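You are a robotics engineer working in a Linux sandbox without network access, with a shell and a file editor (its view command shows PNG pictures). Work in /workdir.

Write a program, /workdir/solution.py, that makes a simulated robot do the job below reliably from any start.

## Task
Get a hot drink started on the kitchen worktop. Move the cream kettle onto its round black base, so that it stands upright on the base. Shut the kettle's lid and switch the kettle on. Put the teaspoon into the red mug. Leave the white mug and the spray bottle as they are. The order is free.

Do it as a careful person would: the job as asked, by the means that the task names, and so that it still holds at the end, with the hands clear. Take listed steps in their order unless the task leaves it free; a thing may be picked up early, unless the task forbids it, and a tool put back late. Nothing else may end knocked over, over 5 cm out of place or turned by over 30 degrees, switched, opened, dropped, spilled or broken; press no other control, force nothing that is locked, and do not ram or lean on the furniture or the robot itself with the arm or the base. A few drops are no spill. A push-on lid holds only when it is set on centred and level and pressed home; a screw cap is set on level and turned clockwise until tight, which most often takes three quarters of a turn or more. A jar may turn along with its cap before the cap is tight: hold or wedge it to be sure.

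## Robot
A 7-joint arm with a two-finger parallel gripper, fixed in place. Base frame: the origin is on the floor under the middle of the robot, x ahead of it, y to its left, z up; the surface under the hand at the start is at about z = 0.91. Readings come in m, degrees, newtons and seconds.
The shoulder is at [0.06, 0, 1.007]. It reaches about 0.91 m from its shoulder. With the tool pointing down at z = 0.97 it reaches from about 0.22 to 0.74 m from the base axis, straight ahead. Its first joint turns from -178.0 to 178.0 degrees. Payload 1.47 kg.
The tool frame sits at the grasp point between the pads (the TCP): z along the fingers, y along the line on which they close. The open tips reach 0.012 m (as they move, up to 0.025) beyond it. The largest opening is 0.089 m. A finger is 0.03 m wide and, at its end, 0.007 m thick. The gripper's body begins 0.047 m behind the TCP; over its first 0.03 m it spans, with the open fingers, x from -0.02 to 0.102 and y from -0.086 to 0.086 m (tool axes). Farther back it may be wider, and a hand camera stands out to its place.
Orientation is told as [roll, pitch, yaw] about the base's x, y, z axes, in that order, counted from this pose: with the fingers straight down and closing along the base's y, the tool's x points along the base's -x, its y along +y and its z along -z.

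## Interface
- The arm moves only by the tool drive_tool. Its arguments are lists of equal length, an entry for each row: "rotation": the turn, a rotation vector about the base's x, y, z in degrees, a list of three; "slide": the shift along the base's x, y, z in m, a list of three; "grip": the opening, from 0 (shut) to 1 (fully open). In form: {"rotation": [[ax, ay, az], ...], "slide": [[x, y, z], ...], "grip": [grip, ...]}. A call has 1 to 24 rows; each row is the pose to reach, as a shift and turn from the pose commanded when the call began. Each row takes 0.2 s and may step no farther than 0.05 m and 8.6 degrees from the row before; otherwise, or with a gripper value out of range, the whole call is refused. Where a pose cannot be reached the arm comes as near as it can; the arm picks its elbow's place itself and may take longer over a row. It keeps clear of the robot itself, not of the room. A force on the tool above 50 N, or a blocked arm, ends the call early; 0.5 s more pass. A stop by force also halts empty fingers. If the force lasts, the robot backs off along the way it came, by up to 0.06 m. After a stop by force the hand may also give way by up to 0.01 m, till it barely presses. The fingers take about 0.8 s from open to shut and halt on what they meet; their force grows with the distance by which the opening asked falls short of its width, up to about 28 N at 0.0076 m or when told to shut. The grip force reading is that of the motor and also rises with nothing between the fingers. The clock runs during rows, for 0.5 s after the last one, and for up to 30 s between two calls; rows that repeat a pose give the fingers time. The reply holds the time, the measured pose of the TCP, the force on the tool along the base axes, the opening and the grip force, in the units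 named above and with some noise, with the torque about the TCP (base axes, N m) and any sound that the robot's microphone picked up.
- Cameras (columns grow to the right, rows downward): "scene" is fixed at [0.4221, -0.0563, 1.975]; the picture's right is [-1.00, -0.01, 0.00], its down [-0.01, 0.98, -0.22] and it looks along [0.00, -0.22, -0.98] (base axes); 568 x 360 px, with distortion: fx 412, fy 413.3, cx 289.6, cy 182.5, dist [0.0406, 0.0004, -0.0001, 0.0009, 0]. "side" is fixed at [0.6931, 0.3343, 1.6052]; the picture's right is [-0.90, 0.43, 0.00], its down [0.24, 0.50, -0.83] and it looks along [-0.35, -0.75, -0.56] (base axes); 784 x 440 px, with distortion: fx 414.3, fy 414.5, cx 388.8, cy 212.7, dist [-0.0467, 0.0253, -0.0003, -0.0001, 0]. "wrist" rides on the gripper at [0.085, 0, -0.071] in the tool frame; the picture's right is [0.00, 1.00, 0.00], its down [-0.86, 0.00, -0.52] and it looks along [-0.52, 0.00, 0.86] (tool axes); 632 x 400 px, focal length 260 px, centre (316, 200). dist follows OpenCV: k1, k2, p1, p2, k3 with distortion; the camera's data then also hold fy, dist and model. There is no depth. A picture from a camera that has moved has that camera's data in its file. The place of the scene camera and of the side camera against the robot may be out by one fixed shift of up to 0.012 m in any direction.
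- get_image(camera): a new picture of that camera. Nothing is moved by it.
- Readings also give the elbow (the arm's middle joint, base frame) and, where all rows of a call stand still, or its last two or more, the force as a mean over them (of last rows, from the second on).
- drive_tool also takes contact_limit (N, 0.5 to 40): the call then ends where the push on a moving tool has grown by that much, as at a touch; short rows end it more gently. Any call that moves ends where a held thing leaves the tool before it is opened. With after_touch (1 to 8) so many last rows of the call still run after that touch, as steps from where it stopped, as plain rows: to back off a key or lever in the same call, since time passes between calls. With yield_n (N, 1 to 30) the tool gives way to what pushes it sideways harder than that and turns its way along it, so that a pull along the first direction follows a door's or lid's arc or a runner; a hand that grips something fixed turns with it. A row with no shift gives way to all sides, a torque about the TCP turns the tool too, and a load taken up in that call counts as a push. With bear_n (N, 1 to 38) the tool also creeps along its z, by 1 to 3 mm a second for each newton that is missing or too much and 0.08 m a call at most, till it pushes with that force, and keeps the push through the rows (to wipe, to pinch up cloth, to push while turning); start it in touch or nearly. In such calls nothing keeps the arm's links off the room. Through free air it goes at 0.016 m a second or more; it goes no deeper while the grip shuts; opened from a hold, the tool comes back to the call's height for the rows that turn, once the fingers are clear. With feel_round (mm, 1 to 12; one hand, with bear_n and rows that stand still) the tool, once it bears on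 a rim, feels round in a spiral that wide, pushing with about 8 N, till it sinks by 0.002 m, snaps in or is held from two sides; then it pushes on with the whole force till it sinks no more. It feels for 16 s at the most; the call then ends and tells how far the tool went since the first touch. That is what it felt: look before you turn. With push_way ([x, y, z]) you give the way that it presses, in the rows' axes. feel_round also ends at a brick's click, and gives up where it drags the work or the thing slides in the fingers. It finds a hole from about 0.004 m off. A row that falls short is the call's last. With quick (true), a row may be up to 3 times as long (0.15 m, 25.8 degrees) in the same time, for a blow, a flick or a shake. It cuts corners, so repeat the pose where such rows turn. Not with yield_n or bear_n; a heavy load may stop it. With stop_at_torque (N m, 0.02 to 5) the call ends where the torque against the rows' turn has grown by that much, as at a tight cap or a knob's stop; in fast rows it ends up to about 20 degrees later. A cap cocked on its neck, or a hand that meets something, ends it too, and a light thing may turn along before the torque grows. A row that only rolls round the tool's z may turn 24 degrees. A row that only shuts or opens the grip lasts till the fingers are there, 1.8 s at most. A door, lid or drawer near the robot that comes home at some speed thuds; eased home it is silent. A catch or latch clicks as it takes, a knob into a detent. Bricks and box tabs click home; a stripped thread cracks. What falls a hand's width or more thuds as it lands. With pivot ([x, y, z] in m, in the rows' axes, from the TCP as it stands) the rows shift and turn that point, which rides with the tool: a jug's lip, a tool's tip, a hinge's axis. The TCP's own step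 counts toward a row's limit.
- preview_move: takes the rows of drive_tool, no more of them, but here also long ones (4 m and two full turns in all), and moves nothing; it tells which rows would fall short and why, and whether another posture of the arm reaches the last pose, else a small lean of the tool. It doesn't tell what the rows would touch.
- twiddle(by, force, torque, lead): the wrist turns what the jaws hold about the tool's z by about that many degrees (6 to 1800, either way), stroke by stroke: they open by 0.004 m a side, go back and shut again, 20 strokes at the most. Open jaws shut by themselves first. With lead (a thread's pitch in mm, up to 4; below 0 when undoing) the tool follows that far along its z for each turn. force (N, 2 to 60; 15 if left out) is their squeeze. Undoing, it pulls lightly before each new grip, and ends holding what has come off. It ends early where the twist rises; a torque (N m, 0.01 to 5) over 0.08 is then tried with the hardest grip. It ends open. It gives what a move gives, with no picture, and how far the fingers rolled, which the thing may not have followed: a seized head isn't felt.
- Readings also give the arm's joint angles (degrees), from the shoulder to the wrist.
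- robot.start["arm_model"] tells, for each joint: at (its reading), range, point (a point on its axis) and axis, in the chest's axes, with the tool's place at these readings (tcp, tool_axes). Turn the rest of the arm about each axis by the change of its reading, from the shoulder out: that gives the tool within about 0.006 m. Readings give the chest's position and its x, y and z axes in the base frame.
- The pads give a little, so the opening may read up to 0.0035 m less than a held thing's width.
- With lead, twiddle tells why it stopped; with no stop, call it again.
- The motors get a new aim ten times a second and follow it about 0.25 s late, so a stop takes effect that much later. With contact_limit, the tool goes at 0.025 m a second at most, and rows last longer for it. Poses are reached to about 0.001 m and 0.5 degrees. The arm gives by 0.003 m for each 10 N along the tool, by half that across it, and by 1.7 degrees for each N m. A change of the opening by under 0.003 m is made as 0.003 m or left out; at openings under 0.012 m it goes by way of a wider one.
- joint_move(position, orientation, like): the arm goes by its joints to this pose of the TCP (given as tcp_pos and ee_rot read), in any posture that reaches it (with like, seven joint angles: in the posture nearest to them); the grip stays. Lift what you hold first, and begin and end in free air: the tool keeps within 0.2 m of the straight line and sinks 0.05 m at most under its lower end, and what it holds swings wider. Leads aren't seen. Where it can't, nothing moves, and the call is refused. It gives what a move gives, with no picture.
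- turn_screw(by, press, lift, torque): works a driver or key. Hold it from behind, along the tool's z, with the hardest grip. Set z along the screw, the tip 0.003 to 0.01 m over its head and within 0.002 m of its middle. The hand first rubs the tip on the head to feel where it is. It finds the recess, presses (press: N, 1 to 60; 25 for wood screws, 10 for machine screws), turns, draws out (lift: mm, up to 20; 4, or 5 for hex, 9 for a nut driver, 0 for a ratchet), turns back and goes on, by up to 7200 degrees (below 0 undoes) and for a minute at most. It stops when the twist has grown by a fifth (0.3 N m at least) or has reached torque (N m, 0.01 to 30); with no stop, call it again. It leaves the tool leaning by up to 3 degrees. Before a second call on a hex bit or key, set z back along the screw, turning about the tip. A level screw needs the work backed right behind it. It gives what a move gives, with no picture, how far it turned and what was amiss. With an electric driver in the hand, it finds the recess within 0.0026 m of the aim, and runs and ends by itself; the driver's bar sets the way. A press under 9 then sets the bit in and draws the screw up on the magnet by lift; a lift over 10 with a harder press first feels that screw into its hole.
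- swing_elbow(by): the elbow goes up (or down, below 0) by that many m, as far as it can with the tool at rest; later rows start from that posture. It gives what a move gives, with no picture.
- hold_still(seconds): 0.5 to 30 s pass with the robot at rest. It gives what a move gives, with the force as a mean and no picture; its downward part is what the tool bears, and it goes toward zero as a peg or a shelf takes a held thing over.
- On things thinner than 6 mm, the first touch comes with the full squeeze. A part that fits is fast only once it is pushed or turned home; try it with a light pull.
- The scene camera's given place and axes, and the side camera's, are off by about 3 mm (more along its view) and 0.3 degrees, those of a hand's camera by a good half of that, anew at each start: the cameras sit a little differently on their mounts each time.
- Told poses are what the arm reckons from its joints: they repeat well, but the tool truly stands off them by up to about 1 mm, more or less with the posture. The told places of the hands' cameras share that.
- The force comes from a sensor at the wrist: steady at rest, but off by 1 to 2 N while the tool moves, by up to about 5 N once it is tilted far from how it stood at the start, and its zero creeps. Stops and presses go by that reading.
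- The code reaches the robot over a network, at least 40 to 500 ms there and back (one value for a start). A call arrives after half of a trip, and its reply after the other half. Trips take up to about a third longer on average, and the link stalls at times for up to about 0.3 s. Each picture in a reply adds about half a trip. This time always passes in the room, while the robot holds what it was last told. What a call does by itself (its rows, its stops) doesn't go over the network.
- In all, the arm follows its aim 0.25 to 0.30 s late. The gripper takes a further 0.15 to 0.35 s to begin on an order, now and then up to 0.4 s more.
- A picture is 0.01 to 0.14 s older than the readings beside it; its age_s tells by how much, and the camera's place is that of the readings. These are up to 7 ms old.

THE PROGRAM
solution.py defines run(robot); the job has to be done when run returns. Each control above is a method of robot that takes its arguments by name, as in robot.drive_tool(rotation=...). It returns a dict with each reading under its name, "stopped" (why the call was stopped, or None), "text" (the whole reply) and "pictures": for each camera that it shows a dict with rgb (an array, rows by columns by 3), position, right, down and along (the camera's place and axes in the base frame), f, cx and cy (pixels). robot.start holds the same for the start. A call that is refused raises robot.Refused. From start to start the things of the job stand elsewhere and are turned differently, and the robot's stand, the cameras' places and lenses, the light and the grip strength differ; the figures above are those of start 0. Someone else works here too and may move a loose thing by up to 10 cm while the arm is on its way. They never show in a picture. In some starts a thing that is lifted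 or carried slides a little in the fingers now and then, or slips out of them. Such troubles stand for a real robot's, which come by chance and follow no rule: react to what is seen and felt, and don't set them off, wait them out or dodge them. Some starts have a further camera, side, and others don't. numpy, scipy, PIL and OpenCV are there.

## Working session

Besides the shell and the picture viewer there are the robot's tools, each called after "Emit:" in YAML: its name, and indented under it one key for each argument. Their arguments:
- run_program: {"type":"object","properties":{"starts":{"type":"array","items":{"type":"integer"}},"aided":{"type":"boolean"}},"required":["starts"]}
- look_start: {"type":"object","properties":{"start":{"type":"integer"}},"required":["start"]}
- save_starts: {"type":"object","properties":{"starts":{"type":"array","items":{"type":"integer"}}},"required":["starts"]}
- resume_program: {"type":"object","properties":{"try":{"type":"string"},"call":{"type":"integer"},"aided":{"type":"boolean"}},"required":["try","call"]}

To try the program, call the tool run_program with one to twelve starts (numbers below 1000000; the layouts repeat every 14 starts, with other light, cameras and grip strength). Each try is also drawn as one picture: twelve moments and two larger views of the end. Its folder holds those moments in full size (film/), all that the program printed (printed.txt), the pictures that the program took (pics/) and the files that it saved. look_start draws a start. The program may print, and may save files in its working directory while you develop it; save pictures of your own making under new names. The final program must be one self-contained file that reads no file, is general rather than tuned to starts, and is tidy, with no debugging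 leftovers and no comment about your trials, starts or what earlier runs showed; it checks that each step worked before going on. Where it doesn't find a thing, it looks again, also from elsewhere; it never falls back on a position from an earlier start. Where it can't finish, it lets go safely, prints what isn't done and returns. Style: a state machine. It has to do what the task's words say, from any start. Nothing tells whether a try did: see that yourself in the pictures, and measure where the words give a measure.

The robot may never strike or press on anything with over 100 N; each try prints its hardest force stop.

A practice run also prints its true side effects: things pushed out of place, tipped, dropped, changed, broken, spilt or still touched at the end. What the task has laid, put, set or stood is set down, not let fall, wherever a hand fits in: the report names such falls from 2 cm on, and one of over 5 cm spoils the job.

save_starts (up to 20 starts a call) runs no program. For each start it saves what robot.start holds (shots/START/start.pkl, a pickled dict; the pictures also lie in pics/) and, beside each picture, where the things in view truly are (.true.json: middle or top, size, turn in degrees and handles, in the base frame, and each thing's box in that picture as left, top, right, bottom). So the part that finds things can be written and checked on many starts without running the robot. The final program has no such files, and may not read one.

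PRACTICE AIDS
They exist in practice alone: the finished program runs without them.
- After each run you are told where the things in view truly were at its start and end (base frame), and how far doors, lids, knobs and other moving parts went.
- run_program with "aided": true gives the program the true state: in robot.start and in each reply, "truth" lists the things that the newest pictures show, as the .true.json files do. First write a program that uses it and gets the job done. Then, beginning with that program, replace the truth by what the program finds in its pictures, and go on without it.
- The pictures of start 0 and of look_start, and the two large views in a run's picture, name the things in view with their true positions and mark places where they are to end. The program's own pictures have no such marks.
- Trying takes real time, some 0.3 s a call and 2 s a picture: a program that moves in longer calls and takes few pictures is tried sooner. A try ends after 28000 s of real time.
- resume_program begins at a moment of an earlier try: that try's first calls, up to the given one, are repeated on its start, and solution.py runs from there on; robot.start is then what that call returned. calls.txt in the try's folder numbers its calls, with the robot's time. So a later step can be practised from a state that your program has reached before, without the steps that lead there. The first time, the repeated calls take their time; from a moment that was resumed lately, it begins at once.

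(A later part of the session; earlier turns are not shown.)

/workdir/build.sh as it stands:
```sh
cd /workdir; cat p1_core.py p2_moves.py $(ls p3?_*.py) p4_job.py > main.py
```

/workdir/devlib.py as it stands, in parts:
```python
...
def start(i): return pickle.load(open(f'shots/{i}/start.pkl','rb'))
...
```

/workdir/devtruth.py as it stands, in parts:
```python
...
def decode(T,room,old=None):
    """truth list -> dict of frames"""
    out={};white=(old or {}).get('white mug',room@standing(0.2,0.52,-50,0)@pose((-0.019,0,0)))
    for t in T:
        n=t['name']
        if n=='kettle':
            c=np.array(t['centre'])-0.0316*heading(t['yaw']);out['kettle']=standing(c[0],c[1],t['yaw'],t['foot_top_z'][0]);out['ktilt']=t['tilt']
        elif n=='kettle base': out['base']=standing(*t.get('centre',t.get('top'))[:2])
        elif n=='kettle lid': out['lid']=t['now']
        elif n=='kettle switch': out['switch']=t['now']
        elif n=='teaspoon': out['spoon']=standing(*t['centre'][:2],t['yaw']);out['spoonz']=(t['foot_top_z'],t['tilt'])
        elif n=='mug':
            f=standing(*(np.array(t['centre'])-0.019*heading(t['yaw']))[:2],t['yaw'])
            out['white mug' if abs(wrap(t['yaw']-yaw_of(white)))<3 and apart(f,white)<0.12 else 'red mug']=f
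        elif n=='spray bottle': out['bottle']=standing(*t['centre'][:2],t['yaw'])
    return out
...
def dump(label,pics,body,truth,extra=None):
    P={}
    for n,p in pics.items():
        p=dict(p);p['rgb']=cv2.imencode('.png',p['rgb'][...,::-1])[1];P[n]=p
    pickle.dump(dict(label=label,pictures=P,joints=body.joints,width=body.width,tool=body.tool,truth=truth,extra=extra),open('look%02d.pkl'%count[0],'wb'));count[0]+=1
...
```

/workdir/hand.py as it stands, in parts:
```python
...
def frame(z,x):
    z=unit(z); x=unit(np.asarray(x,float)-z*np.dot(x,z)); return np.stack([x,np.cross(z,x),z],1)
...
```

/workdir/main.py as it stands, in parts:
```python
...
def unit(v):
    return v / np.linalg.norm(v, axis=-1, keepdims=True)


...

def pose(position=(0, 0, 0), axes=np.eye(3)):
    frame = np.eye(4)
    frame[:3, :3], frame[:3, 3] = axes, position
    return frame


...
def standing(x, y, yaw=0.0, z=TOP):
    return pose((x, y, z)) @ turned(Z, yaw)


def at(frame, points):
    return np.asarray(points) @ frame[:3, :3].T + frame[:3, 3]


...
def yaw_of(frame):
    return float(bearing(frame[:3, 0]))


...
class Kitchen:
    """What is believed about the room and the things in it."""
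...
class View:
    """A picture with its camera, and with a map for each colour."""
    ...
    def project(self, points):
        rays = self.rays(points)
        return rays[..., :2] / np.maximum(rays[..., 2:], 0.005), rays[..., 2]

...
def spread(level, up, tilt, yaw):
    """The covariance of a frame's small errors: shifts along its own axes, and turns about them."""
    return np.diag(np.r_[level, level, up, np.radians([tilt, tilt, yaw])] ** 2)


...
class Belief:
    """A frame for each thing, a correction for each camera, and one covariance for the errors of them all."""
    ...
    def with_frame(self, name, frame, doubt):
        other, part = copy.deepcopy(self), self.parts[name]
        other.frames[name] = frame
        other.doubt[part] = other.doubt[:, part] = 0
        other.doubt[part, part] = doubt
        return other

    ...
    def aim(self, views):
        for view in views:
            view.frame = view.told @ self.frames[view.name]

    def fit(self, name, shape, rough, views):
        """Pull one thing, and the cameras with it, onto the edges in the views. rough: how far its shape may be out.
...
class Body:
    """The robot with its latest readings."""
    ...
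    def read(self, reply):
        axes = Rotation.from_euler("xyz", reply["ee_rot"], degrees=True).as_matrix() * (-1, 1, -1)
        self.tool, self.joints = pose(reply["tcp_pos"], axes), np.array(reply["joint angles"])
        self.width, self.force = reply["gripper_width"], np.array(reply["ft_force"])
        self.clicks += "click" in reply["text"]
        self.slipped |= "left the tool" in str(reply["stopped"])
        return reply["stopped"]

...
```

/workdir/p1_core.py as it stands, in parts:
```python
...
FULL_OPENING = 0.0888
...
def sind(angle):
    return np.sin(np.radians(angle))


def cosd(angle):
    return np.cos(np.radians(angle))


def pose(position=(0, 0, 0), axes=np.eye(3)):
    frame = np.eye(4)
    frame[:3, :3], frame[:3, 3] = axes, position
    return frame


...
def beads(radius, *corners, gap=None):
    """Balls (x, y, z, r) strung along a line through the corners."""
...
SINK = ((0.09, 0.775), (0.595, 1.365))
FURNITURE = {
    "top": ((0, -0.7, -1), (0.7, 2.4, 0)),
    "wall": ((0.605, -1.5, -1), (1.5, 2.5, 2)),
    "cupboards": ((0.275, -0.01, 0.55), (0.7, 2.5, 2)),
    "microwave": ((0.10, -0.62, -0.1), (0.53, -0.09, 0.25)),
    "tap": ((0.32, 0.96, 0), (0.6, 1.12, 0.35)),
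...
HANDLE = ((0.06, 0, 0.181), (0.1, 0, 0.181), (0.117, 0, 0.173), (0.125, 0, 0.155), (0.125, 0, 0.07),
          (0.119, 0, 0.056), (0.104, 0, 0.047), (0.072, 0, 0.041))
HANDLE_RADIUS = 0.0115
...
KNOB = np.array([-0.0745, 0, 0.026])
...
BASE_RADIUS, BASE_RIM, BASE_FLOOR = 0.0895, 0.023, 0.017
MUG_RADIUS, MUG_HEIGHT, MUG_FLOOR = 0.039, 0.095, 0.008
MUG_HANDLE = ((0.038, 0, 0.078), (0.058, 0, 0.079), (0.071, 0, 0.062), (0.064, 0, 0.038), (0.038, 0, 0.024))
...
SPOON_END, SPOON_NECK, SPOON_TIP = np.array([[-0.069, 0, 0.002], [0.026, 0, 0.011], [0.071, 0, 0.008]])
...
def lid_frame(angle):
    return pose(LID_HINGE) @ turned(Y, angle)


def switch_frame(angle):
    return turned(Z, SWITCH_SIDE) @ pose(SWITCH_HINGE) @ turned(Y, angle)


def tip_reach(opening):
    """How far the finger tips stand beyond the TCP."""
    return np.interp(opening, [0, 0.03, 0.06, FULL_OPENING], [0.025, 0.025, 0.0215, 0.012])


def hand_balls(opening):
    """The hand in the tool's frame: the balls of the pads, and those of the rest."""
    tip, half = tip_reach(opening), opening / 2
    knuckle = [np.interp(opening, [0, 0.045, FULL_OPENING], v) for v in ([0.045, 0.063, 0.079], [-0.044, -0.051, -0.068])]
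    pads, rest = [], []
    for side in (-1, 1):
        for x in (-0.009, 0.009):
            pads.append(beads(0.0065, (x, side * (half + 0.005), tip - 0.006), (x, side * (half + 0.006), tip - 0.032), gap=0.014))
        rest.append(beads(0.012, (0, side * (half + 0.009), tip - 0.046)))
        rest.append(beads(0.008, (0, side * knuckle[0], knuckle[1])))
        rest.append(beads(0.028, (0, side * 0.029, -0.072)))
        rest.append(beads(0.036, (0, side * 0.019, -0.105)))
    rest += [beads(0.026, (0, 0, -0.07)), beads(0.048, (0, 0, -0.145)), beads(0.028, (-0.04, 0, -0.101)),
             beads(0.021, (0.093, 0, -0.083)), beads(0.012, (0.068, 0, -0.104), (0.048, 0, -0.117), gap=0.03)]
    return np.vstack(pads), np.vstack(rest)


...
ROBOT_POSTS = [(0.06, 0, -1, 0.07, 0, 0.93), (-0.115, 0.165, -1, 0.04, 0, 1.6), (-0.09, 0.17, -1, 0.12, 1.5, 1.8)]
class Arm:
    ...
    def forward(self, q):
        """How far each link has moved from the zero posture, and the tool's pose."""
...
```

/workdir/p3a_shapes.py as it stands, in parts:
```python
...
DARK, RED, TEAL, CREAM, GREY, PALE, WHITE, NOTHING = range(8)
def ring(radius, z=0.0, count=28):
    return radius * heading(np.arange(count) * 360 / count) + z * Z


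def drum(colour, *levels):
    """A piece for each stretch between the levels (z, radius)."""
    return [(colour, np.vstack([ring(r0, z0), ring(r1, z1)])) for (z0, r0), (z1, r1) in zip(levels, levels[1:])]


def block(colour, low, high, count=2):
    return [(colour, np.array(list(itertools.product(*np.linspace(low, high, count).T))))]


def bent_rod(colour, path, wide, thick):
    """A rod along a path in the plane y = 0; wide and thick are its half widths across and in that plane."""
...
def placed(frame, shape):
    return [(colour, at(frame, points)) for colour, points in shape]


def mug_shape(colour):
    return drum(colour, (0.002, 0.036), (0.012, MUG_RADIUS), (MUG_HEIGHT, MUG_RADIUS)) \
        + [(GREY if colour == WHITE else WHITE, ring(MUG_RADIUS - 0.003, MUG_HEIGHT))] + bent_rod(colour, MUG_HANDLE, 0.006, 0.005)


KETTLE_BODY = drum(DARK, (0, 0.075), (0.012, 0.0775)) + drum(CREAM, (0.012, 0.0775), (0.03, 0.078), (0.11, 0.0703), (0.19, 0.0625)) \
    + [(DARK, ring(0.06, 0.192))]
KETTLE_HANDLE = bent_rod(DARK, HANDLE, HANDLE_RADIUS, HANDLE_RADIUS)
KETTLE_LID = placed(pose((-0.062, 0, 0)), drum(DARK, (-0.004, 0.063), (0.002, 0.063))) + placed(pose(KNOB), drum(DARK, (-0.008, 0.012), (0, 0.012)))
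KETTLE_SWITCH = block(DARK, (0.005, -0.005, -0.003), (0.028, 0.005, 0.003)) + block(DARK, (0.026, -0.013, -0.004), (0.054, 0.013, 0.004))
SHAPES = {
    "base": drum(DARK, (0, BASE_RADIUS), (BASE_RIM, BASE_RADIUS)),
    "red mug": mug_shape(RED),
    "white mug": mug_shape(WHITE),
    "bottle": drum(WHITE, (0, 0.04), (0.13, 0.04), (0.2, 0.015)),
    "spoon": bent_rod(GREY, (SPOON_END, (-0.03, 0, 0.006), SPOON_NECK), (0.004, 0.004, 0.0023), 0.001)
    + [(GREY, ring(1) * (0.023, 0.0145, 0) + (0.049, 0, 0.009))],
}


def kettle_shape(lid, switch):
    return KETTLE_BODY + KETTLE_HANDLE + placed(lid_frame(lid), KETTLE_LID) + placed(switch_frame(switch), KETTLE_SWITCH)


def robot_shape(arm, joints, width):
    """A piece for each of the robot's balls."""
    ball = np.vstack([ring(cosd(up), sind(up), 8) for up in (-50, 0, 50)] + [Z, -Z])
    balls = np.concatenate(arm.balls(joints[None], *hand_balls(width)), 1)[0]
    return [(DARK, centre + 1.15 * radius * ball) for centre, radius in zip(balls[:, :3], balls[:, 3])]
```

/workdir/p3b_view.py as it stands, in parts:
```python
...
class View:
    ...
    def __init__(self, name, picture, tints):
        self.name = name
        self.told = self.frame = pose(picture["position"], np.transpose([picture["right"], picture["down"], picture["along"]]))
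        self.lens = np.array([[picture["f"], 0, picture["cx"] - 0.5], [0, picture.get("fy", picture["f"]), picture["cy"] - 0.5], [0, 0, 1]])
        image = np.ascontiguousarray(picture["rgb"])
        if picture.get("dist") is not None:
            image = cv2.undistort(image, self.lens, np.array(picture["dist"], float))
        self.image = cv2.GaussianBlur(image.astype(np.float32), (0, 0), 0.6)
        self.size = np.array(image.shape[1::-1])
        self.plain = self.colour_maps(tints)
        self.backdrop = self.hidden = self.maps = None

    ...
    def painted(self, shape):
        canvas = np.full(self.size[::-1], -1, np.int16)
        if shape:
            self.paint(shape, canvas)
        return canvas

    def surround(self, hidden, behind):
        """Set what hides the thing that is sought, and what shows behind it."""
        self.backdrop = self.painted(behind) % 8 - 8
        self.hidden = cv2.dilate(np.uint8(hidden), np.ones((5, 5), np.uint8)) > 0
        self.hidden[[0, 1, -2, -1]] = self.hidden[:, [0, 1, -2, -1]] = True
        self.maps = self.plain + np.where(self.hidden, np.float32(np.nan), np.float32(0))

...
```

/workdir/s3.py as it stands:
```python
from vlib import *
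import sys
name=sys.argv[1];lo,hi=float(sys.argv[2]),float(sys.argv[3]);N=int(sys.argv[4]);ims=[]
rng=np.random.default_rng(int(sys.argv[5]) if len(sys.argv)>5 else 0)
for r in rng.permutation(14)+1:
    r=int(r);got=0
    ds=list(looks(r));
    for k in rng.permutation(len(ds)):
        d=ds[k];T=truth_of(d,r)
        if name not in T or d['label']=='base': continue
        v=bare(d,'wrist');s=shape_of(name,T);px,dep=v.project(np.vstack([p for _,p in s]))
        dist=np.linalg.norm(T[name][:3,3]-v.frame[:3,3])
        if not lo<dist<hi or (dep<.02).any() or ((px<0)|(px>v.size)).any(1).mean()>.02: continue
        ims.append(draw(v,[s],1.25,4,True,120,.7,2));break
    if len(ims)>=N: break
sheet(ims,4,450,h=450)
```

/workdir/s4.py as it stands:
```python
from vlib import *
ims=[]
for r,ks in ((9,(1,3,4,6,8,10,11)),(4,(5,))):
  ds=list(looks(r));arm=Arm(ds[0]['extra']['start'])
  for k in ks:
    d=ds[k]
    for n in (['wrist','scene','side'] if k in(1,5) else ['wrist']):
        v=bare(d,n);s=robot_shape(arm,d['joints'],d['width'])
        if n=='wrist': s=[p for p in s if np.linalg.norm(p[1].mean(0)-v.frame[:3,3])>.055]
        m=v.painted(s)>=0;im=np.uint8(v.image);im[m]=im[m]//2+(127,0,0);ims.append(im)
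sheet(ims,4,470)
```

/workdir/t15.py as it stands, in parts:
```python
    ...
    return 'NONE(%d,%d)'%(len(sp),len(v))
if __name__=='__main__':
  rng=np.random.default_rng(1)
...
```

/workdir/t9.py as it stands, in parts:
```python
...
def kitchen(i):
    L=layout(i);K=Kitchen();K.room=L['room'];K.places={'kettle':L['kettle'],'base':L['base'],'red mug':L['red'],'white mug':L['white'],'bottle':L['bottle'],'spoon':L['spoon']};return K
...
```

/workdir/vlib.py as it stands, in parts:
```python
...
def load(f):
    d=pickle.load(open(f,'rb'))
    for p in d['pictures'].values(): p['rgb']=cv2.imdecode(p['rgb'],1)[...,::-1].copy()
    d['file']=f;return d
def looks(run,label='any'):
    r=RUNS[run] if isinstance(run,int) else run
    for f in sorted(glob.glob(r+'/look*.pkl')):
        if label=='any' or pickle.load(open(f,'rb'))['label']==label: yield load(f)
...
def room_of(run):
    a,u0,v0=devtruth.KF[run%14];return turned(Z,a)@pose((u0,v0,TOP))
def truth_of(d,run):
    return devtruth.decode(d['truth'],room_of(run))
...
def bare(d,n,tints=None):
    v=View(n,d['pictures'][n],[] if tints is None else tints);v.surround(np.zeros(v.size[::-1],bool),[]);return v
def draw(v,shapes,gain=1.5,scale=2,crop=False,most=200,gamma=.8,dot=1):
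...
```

View /workdir/v/a.png

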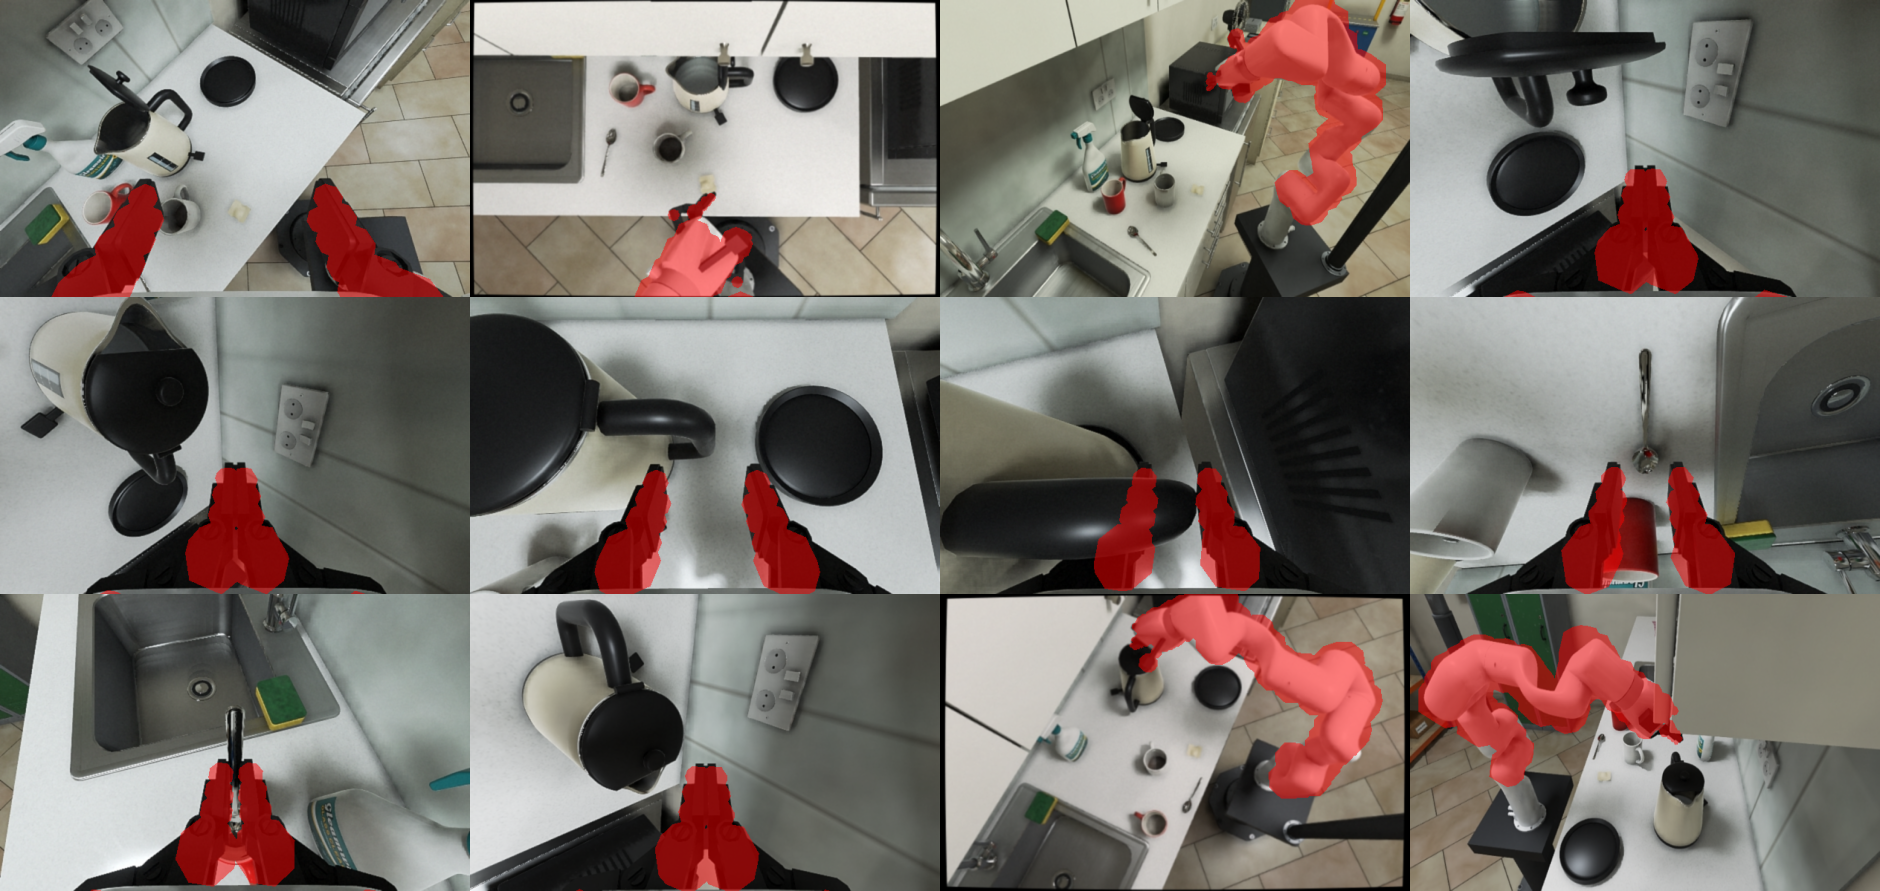

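```bash
cd /workdir && python - <<'E'
s=open('/workdir/p3a_shapes.py').read()
s=s[:s.index('def mug_shape')]
s+='''def mug_shape(colour):
    return drum(colour, (0.002, 0.036), (0.012, MUG_RADIUS), (MUG_HEIGHT, MUG_RADIUS)) \\
        + [(GREY if colour == WHITE else WHITE, ring(MUG_RADIUS - 0.003, MUG_HEIGHT))] + bent_rod(colour, MUG_HANDLE, 0.006, 0.005)


def cut_flat(shape):
    return [(colour, np.maximum(points, (-0.043, -1, -1))) for colour, points in shape]


KETTLE_BODY = drum(DARK, (0, 0.075), (0.012, 0.0775)) + drum(CREAM, (0.012, 0.0775), (0.03, 0.078), (0.11, 0.0703), (0.19, 0.0625)) \\
    + [(DARK, ring(0.058, 0.192))] + bent_rod(DARK, HANDLE, HANDLE_RADIUS, HANDLE_RADIUS)
KETTLE_LID = placed(pose((-0.0616, 0, 0)), cut_flat(drum(DARK, (-0.007, 0.055), (0, 0.059), (0.007, 0.04)))) \\
    + placed(pose(KNOB), drum(DARK, (-0.009, 0.011), (-0.003, 0.011)))
KETTLE_SWITCH = block(DARK, (0.005, -0.004, -0.003), (0.028, 0.004, 0.002)) + block(DARK, (0.027, -0.011, -0.003), (0.053, 0.011, 0.003))
SHAPES = {
    "room": block(PALE, (0, 0, -0.03), (0.6, SINK[0][1], 0), 8) + block(PALE, (0, SINK[0][1], -0.03), (SINK[0][0], SINK[1][1], 0), 8),
    "base": drum(DARK, (0, BASE_RADIUS), (BASE_RIM, BASE_RADIUS)),
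    "red mug": mug_shape(RED),
    "white mug": mug_shape(WHITE),
    "bottle": drum(WHITE, (0, 0.04), (0.13, 0.04), (0.2, 0.015)),
    "spoon": bent_rod(GREY, (SPOON_END, (-0.03, 0, 0.006), SPOON_NECK), (0.004, 0.004, 0.0023), 0.001)
    + [(GREY, ring(1) * (0.023, 0.0145, 0) + (0.049, 0, 0.009))],
}
CUPBOARDS = block(DARK, (0.295, 0, 0.55), (0.62, 2, 0.55), 10)
MICROWAVE = block(DARK, *FURNITURE["microwave"], 4)


def kettle_shape(lid, switch):
    return KETTLE_BODY + placed(lid_frame(lid), KETTLE_LID) + placed(switch_frame(switch), KETTLE_SWITCH)


def robot_shape(arm, joints, width):
    """The fingers, the mast and a piece for each of the robot's balls."""
    tip, half, fingers = tip_reach(width), width / 2, []
    for side in (-1, 1):
        pad = block(DARK, (-0.016, side * half, tip - 0.04), (0.016, side * (half + 0.011), tip + 0.001))
        link = [(x, side * y, z) for x in (-0.016, 0.016) for y, z in ((half, tip - 0.04), (half + 0.014, tip - 0.025), knuckle(width) + 0.006, (0.01, -0.05))]
        fingers += pad + [(DARK, np.array(link))]
    ball = np.vstack([ring(cosd(up), sind(up), 8) for up in (-50, 0, 50)] + [Z, -Z])
    balls = np.concatenate(arm.balls(joints[None], hand_balls(width)[1]), 1)[0]
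    return placed(arm.forward(joints[None])[1][0], fingers) + placed(pose((*ROBOT_POSTS[1][:2], 0)), drum(DARK, (0.9, 0.03), (1.45, 0.03))) \\
        + [(DARK, centre + 1.1 * radius * ball) for centre, radius in zip(balls[:, :3], balls[:, 3])]
'''
open('/workdir/p3a_shapes.py','w').write(s)
s=open('/workdir/p1_core.py').read()
s=s.replace('''def hand_balls(opening):''','''def knuckle(opening):
    """Where a finger's outermost joint is: y and z in the tool's frame."""
    return np.array([np.interp(opening, [0, 0.045, FULL_OPENING], v) for v in ([0.045, 0.063, 0.079], [-0.044, -0.051, -0.068])])


def hand_balls(opening):''').replace('''    knuckle = [np.interp(opening, [0, 0.045, FULL_OPENING], v) for v in ([0.045, 0.063, 0.079], [-0.044, -0.051, -0.068])]
    pads''','''    pads''').replace("beads(0.008, (0, side * knuckle[0], knuckle[1]))","beads(0.008, (0, *knuckle(opening) * (side, 1)))")
open('/workdir/p1_core.py','w').write(s)
s=open('/workdir/p3b_view.py').read()
s=s.replace('''        image = np.ascontiguousarray(picture["rgb"])
        if picture.get("dist") is not None:
            image = cv2.undistort(image, self.lens, np.array(picture["dist"], float))
        self.image = cv2.GaussianBlur(image.astype(np.float32), (0, 0), 0.6)
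''','''        image = np.dstack([picture["rgb"], np.ones(picture["rgb"].shape[:2])]).astype(np.float32)
        if picture.get("dist") is not None:
            image = cv2.undistort(image, self.lens, np.array(picture["dist"], float))
        self.image, self.blank = cv2.GaussianBlur(image[..., :3], (0, 0), 0.6), image[..., 3] < 0.99
        self.blank[[0, -1]] = self.blank[:, [0, -1]] = True
''').replace('''        self.hidden = cv2.dilate(np.uint8(hidden), np.ones((5, 5), np.uint8)) > 0
        self.hidden[[0, 1, -2, -1]] = self.hidden[:, [0, 1, -2, -1]] = True
''','''        self.hidden = cv2.dilate(np.uint8(hidden | self.blank), np.ones((5, 5), np.uint8)) > 0
''').replace("> 0.01)","> 0.02)")
open('/workdir/p3b_view.py','w').write(s)
E
sh build.sh; sed -i "/if n=='wrist': s=/d" s4.py; OMP_NUM_THREADS=1 python s4.py; cp v/a.png v/b.png; grep -o '"name": "spray bottle[^}]*' shots/[1-3]/pics/*side.true.json;  OMP_NUM_THREADS=1 python s3.py bottle .15 .5 8
```

```text
(no output)
```

View /workdir/v/a.png

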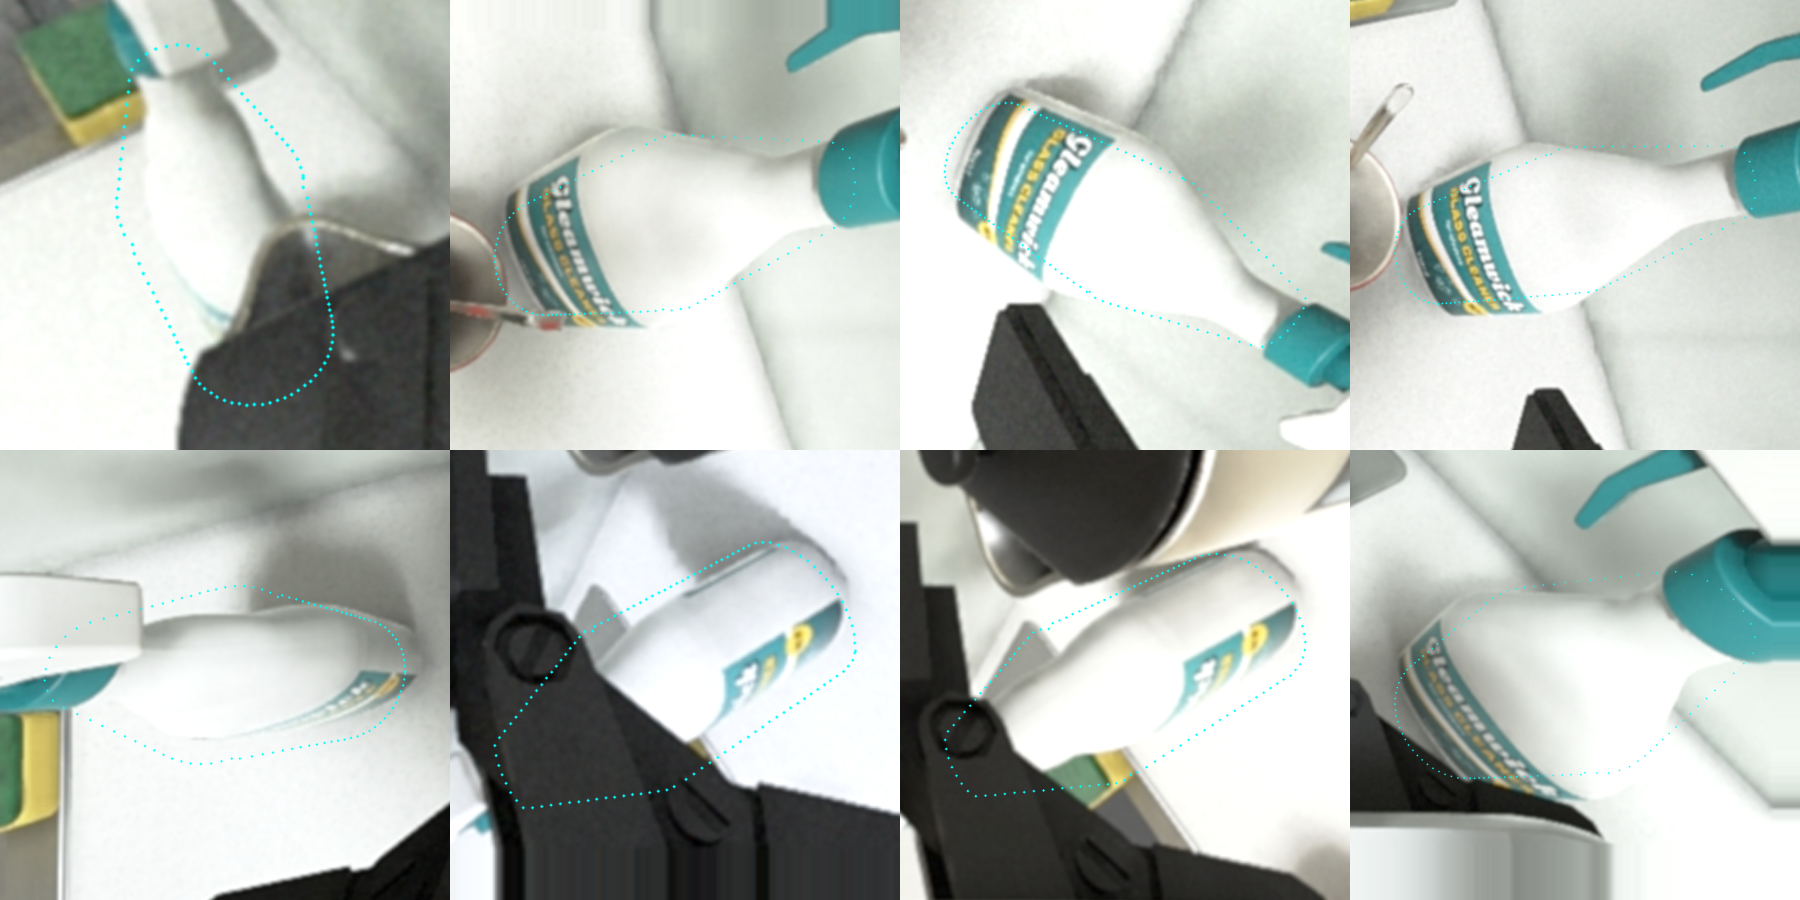

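```bash
cd /workdir && cat > s5.py <<'E'
from vlib import *
import sys
def rect(name,N,xr,zr,plane='xz',off=0,lab=None,res=.0007,dist=(0,9),cond=lambda T:True):
    c=[]
    for r in range(1,15):
        best=None
        for d in looks(r):
            T=truth_of(d,r)
            if name not in T or (lab and d['label']!=lab) or d['label']=='base' or not cond(T): continue
            p=d['pictures']['wrist'];loc=at(np.linalg.inv(T[name]),np.array(p['position']))-(0,0,np.mean(zr) if plane=='xz' else off)
            v=View('w',p,[]);g=np.array([(x,off,z) if plane=='xz' else (x,z,off) for x in xr for z in zr]);px,dep=v.project(at(T[name],g))
            if ((px<-30)|(px>v.size+30)).any() or not dist[0]<np.linalg.norm(loc)<dist[1]: continue
            s=abs(unit(loc)[1 if plane=='xz' else 2])
            if best is None or s>best[0]: best=(s,v,T,r)
        if best: c.append(best)
    ims=[]
    for s,v,T,r in sorted(c,key=lambda b:-b[0])[:N]:
        x,z=np.meshgrid(np.arange(*xr,res),np.arange(zr[1],zr[0],-res));g=np.stack([x,0*x+off,z] if plane=='xz' else [x,z,0*x+off],-1)
        px=v.project(at(T[name],g))[0].astype(np.float32);im=np.uint8(255*np.clip(cv2.remap(v.image,px,None,cv2.INTER_CUBIC)/230,0,1)**.7)
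        for a in np.arange(-.2,.3,.02):
            col=(255,0,0) if abs(a*10-round(a*10))<1e-6 else (0,0,255)
            i=int(round((a-xr[0])/res));j=int(round((zr[1]-a)/res))
            if 0<=i<im.shape[1]: im[::3,i]=col
            if 0<=j<im.shape[0]: im[j,::3]=col
        cv2.putText(im,'%d %.2f'%(r,s),(3,14),0,.5,(255,0,255));ims.append(im)
    return ims
if __name__=='__main__':
    print([t for t in next(looks(9))['truth'] if 'bottle' in t['name']],yaw_of(room_of(9)))
    ims=rect('bottle',6,(-.1,.1),(-.01,.29));cv2.imwrite('v/a.png',np.hstack(ims)[...,::-1])
E
OMP_NUM_THREADS=1 python s5.py
```

```text
[] -45.00000000000001
```

View /workdir/v/a.png

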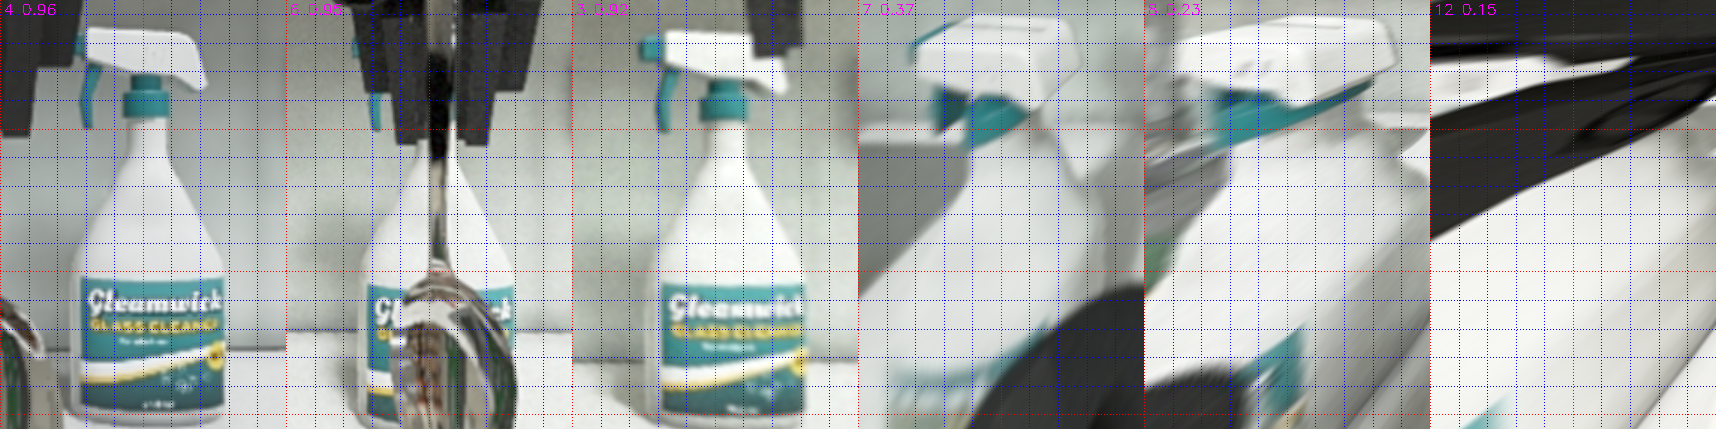

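```bash
cd /workdir && python - <<'E'
s=open('/workdir/p3a_shapes.py').read()
s=s.replace('''SHAPES = {''','''BOTTLE_OVAL = ring(1) * (0.052, 0.03, 0)
BOTTLE = [(WHITE, np.vstack([BOTTLE_OVAL, BOTTLE_OVAL + 0.1 * Z])), (WHITE, np.vstack([BOTTLE_OVAL + 0.105 * Z, ring(0.013, 0.18)])),
          (TEAL, np.vstack([BOTTLE_OVAL[16:27] + z * Z for z in (0.01, 0.1)]))] \\
    + drum(WHITE, (0.18, 0.013), (0.207, 0.012)) + drum(TEAL, (0.207, 0.016), (0.225, 0.016), (0.24, 0.011)) \\
    + block(WHITE, (-0.042, -0.012, 0.242), (0.034, 0.012, 0.268)) + block(TEAL, (-0.058, -0.008, 0.249), (-0.042, 0.008, 0.265)) \\
    + bent_rod(TEAL, ((-0.037, 0, 0.24), (-0.044, 0, 0.215), (-0.042, 0, 0.2)), 0.006, 0.0035)
SHAPES = {''').replace('''"bottle": drum(WHITE, (0, 0.04), (0.13, 0.04), (0.2, 0.015)),''','"bottle": BOTTLE,')
open('/workdir/p3a_shapes.py','w').write(s)
s=open('/workdir/devtruth.py').read()
s=s.replace("out['bottle']=standing(*t['centre'][:2],t['yaw'])","out['bottle']=standing(*t['centre'][:2],t['yaw'])@pose((.004,0,0))")
open('/workdir/devtruth.py','w').write(s)
E
cat > p3d_eyes.py <<'E'


# ---------------------------------------------------------------- looking

# How far each shape may be out, the step of a search for it, and in how many turns it is sought.
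TRAITS = {"room": (0.002, 0.02, 90), "base": (0.0006, 0.008, 1), "kettle": (0.0008, 0.008, 24), "red mug": (0.0006, 0.007, 12),
          "white mug": (0.001, 0.006, 12), "bottle": (0.002, 0.009, 8), "spoon": (0.0005, 0.004, 36)}


class Eyes:
    """Keeps the kitchen up to date from the pictures of all cameras."""

    def __init__(self, body, kitchen):
        self.body, self.kitchen = body, kitchen
        self.tints = {camera: [] for camera in body.robot.start["pictures"]}
        self.belief = Belief([*TRAITS, *self.tints])
        for camera in self.tints:
            doubt = spread(0.0015, 0.002, 0.17, 0.17) if camera == "wrist" else spread(0.006, 0.007, 0.3, 0.3)
            self.belief = self.belief.with_frame(camera, np.eye(4), doubt)
        self.views = []

    def shape(self, name):
        return kettle_shape(self.kitchen.lid, self.kitchen.switch) if name == "kettle" else SHAPES[name]

    def take_pictures(self):
        body = self.body
        self.views = [View(camera, body.robot.get_image(camera=camera)["pictures"][camera], tints) for camera, tints in self.tints.items()]
        self.belief.aim(self.views)
        robot = robot_shape(body.arm, body.joints, body.width)
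        for view in self.views:
            view.blank |= view.painted(robot) >= 0

    def attend(self, name, anywhere=False):
        """Set the views up for one thing: what is nearer hides it, what is farther shows behind it."""
        frames = self.belief.frames
        others = [placed(frames[other], self.shape(other)) for other in TRAITS if other in frames and other not in (name, "room")]
        cupboards = placed(frames["room"], CUPBOARDS) if "room" in frames else []
        others += [placed(frames["room"], MICROWAVE)] if cupboards else []
        self.belief.aim(self.views)
        for view in self.views:
            far = np.inf if anywhere or name == "room" else view.distance(placed(frames[name], self.shape(name)))
            view.surround(sum((shape for shape in others if view.distance(shape) < far), cupboards),
                          sum((shape for shape in others if view.distance(shape) >= far), []))
E
python - <<'E'
s=open('/workdir/p3b_view.py').read()
s=s.replace('''    def surround(self, hidden, behind):''','''    def distance(self, shape):
        return np.linalg.norm(np.vstack([piece for _, piece in shape]).mean(0) - self.frame[:3, 3])

    def surround(self, before, behind):''').replace("np.uint8(hidden | self.blank)","np.uint8((self.painted(before) >= 0) | self.blank)")
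open('/workdir/p3b_view.py','w').write(s)
s=open('/workdir/vlib.py').read()
s=s.replace("v.surround(np.zeros(v.size[::-1],bool),[])","v.surround([],[])")
s+='''
class FakeRobot:
    def __init__(s,d0,cams=None):
        s.start=dict(d0['extra']['start']);s.start['pictures']={k:v for k,v in d0['pictures'].items() if not cams or k in cams};s.d=d0
    def get_image(s,camera): return {'pictures':{camera:s.d['pictures'][camera]}}
def rig(run,cams=None):
    ds=list(looks(run));rb=FakeRobot(ds[0],cams);b=Body(rb);k=Kitchen();e=Eyes(b,k)
    def go(d): rb.d=d;b.joints,b.width,b.tool=d['joints'],d['width'],d['tool']
    return ds,e,go
def at_truth(e,d,r,sig=(.0005,.0003,.1,.4)):
    T=truth_of(d,r);e.kitchen.lid=T.get('lid',0);e.kitchen.switch=T.get('switch',0)
    if 'spoon' in T and T['spoonz'][0][1]>.93: del T['spoon']
    T.setdefault('bottle',room_of(r)@standing(.48,.596,-90,0));T['room']=room_of(r)
    for n in TRAITS:
        if n in T: e.belief=e.belief.with_frame(n,T[n],spread(*sig))
        else: e.belief.frames.pop(n,None)
    if d['label']=='base' or T.get('ktilt',0)>0: T.pop('kettle',0)
    return T
'''
open('/workdir/vlib.py','w').write(s)
E
sh build.sh; cat > s6.py <<'E'
from vlib import *
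out={};rows=[]
for r in range(1,15):
    ds,e,go=rig(r);t0=time.time()
    for d in ds:
        go(d);e.take_pictures();T=at_truth(e,d,r)
        for n in ('base','kettle','red mug','spoon'):
            if n in T:
                e.attend(n);e.belief,f=e.belief.fit(n,e.shape(n),TRAITS[n][0],e.views)
    out[r]={c:e.belief.frames[c] for c in e.tints};out[r]['tints']=e.tints
    print(r,'%.0fs'%(time.time()-t0),*['%s %s %s'%(c[:2],np.round(out[r][c][:3,3]*1000,1),np.round(np.degrees(cv2.Rodrigues(out[r][c][:3,:3])[0].ravel()),2)) for c in e.tints],flush=True)
pickle.dump(out,open('cams.pkl','wb'))
E
OMP_NUM_THREADS=1 python s6.py
```

```text
1 4s sc [ 7.9 -3.3  2.8] [-0.46 -0.08 -0.02] wr [0.8 2.1 0.8] [-0.23 -0.05  0.1 ] si [6.2 6.4 0.8] [ 0.02 -0.17 -0.01]
2 2s sc [4.4 6.5 4.2] [ 0.04 -0.03  0.04] wr [-1.1  1.3 -3. ] [-0.06  0.05 -0.07] si [-2.   2.  -0.8] [-0.14  0.08 -0.06]
3 4s sc [-3.2  4.3  4.1] [ 0.36 -0.02  0.27] wr [2.  3.4 1. ] [-0.05 -0.13  0.22] si [-11.1  -4.2   5.1] [-0.24  0.38  0.12]
4 2s sc [ 3.8  2.4 -4.1] [ 0.08 -0.03 -0.21] wr [ 0.1 -0.2 -3.6] [-0.03  0.02  0.12] si [-4.4  3.2  5.8] [ 0.13 -0.09  0.07]
5 3s sc [-3.   0.9  8.3] [-0.08 -0.15  0.34] wr [1.  2.  2.9] [ 0.06  0.   -0.15] si [-5.5 -1.7  3.3] [-0.43  0.51 -0.31]
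6 2s sc [-6.9 -1.5  4.2] [-0.24 -0.29 -0.33] wr [ 0.8  2.4 -0.9] [-0.12  0.04 -0.1 ] si [ 0.9  1.4 -5.1] [-0.29  0.16 -0.07]
7 4s sc [ 5.4 10.1  0.4] [ 0.2  -0.41  0.2 ] wr [-0.2  2.1 -5.7] [0.02 0.01 0.01] si [2.9 0.5 2.1] [ 0.1   0.25 -0.15]
8 3s sc [3.3 6.1 3.3] [-0.08  0.02  0.21] wr [ 0.3  2.2 -1. ] [-0.15  0.07  0.19] si [ 3.4 -4.4  6.7] [-0.16  0.21  0.03]
9 2s sc [-4.5  1.6  4.4] [-0.23  0.02 -0.29] wr [ 1.4  2.2 -0.9] [ 0.01 -0.05  0.02] si [ 2.9 -3.3  1.4] [-0.31  0.17 -0.2 ]
10 2s sc [ 7.3 11.4  3.1] [ 0.11  0.03 -0.05] wr [ 1.8  0.6 -0.3] [ 0.03 -0.06 -0.17] si [5.4 3.  3.1] [-0.18  0.15 -0.  ]
11 4s sc [12.5 -9.2 -2.2] [-0.44 -0.69 -0.11] wr [-0.7 -0.3 -1.9] [-0.15 -0.06  0.01] si [-0.2  2.2  1.4] [-0.25 -0.05 -0.05]
12 2s sc [-1.6  0.   1. ] [-0.3  -0.18 -0.  ] wr [ 0.4  1.  -2.1] [ 0.18 -0.1  -0.09] si [ 5.6 -1.   1.6] [-0.21 -0.07  0.01]
13 2s sc [-5.8  5.2 12.5] [-0.18 -0.27 -0.26] wr [ 1.3  1.6 -0.7] [-0.02  0.08 -0.1 ] si [ 1.3  0.8 -0.8] [-0.2   0.1  -0.05]
14 2s sc [ 6.  -1.7  5.5] [-0.06  0.22 -0.37] wr [ 1.7  0.7 -2. ] [ 0.03 -0.02 -0.02] si [-1.4 -2.8  4.4] [-0.24  0.26 -0.19]
```

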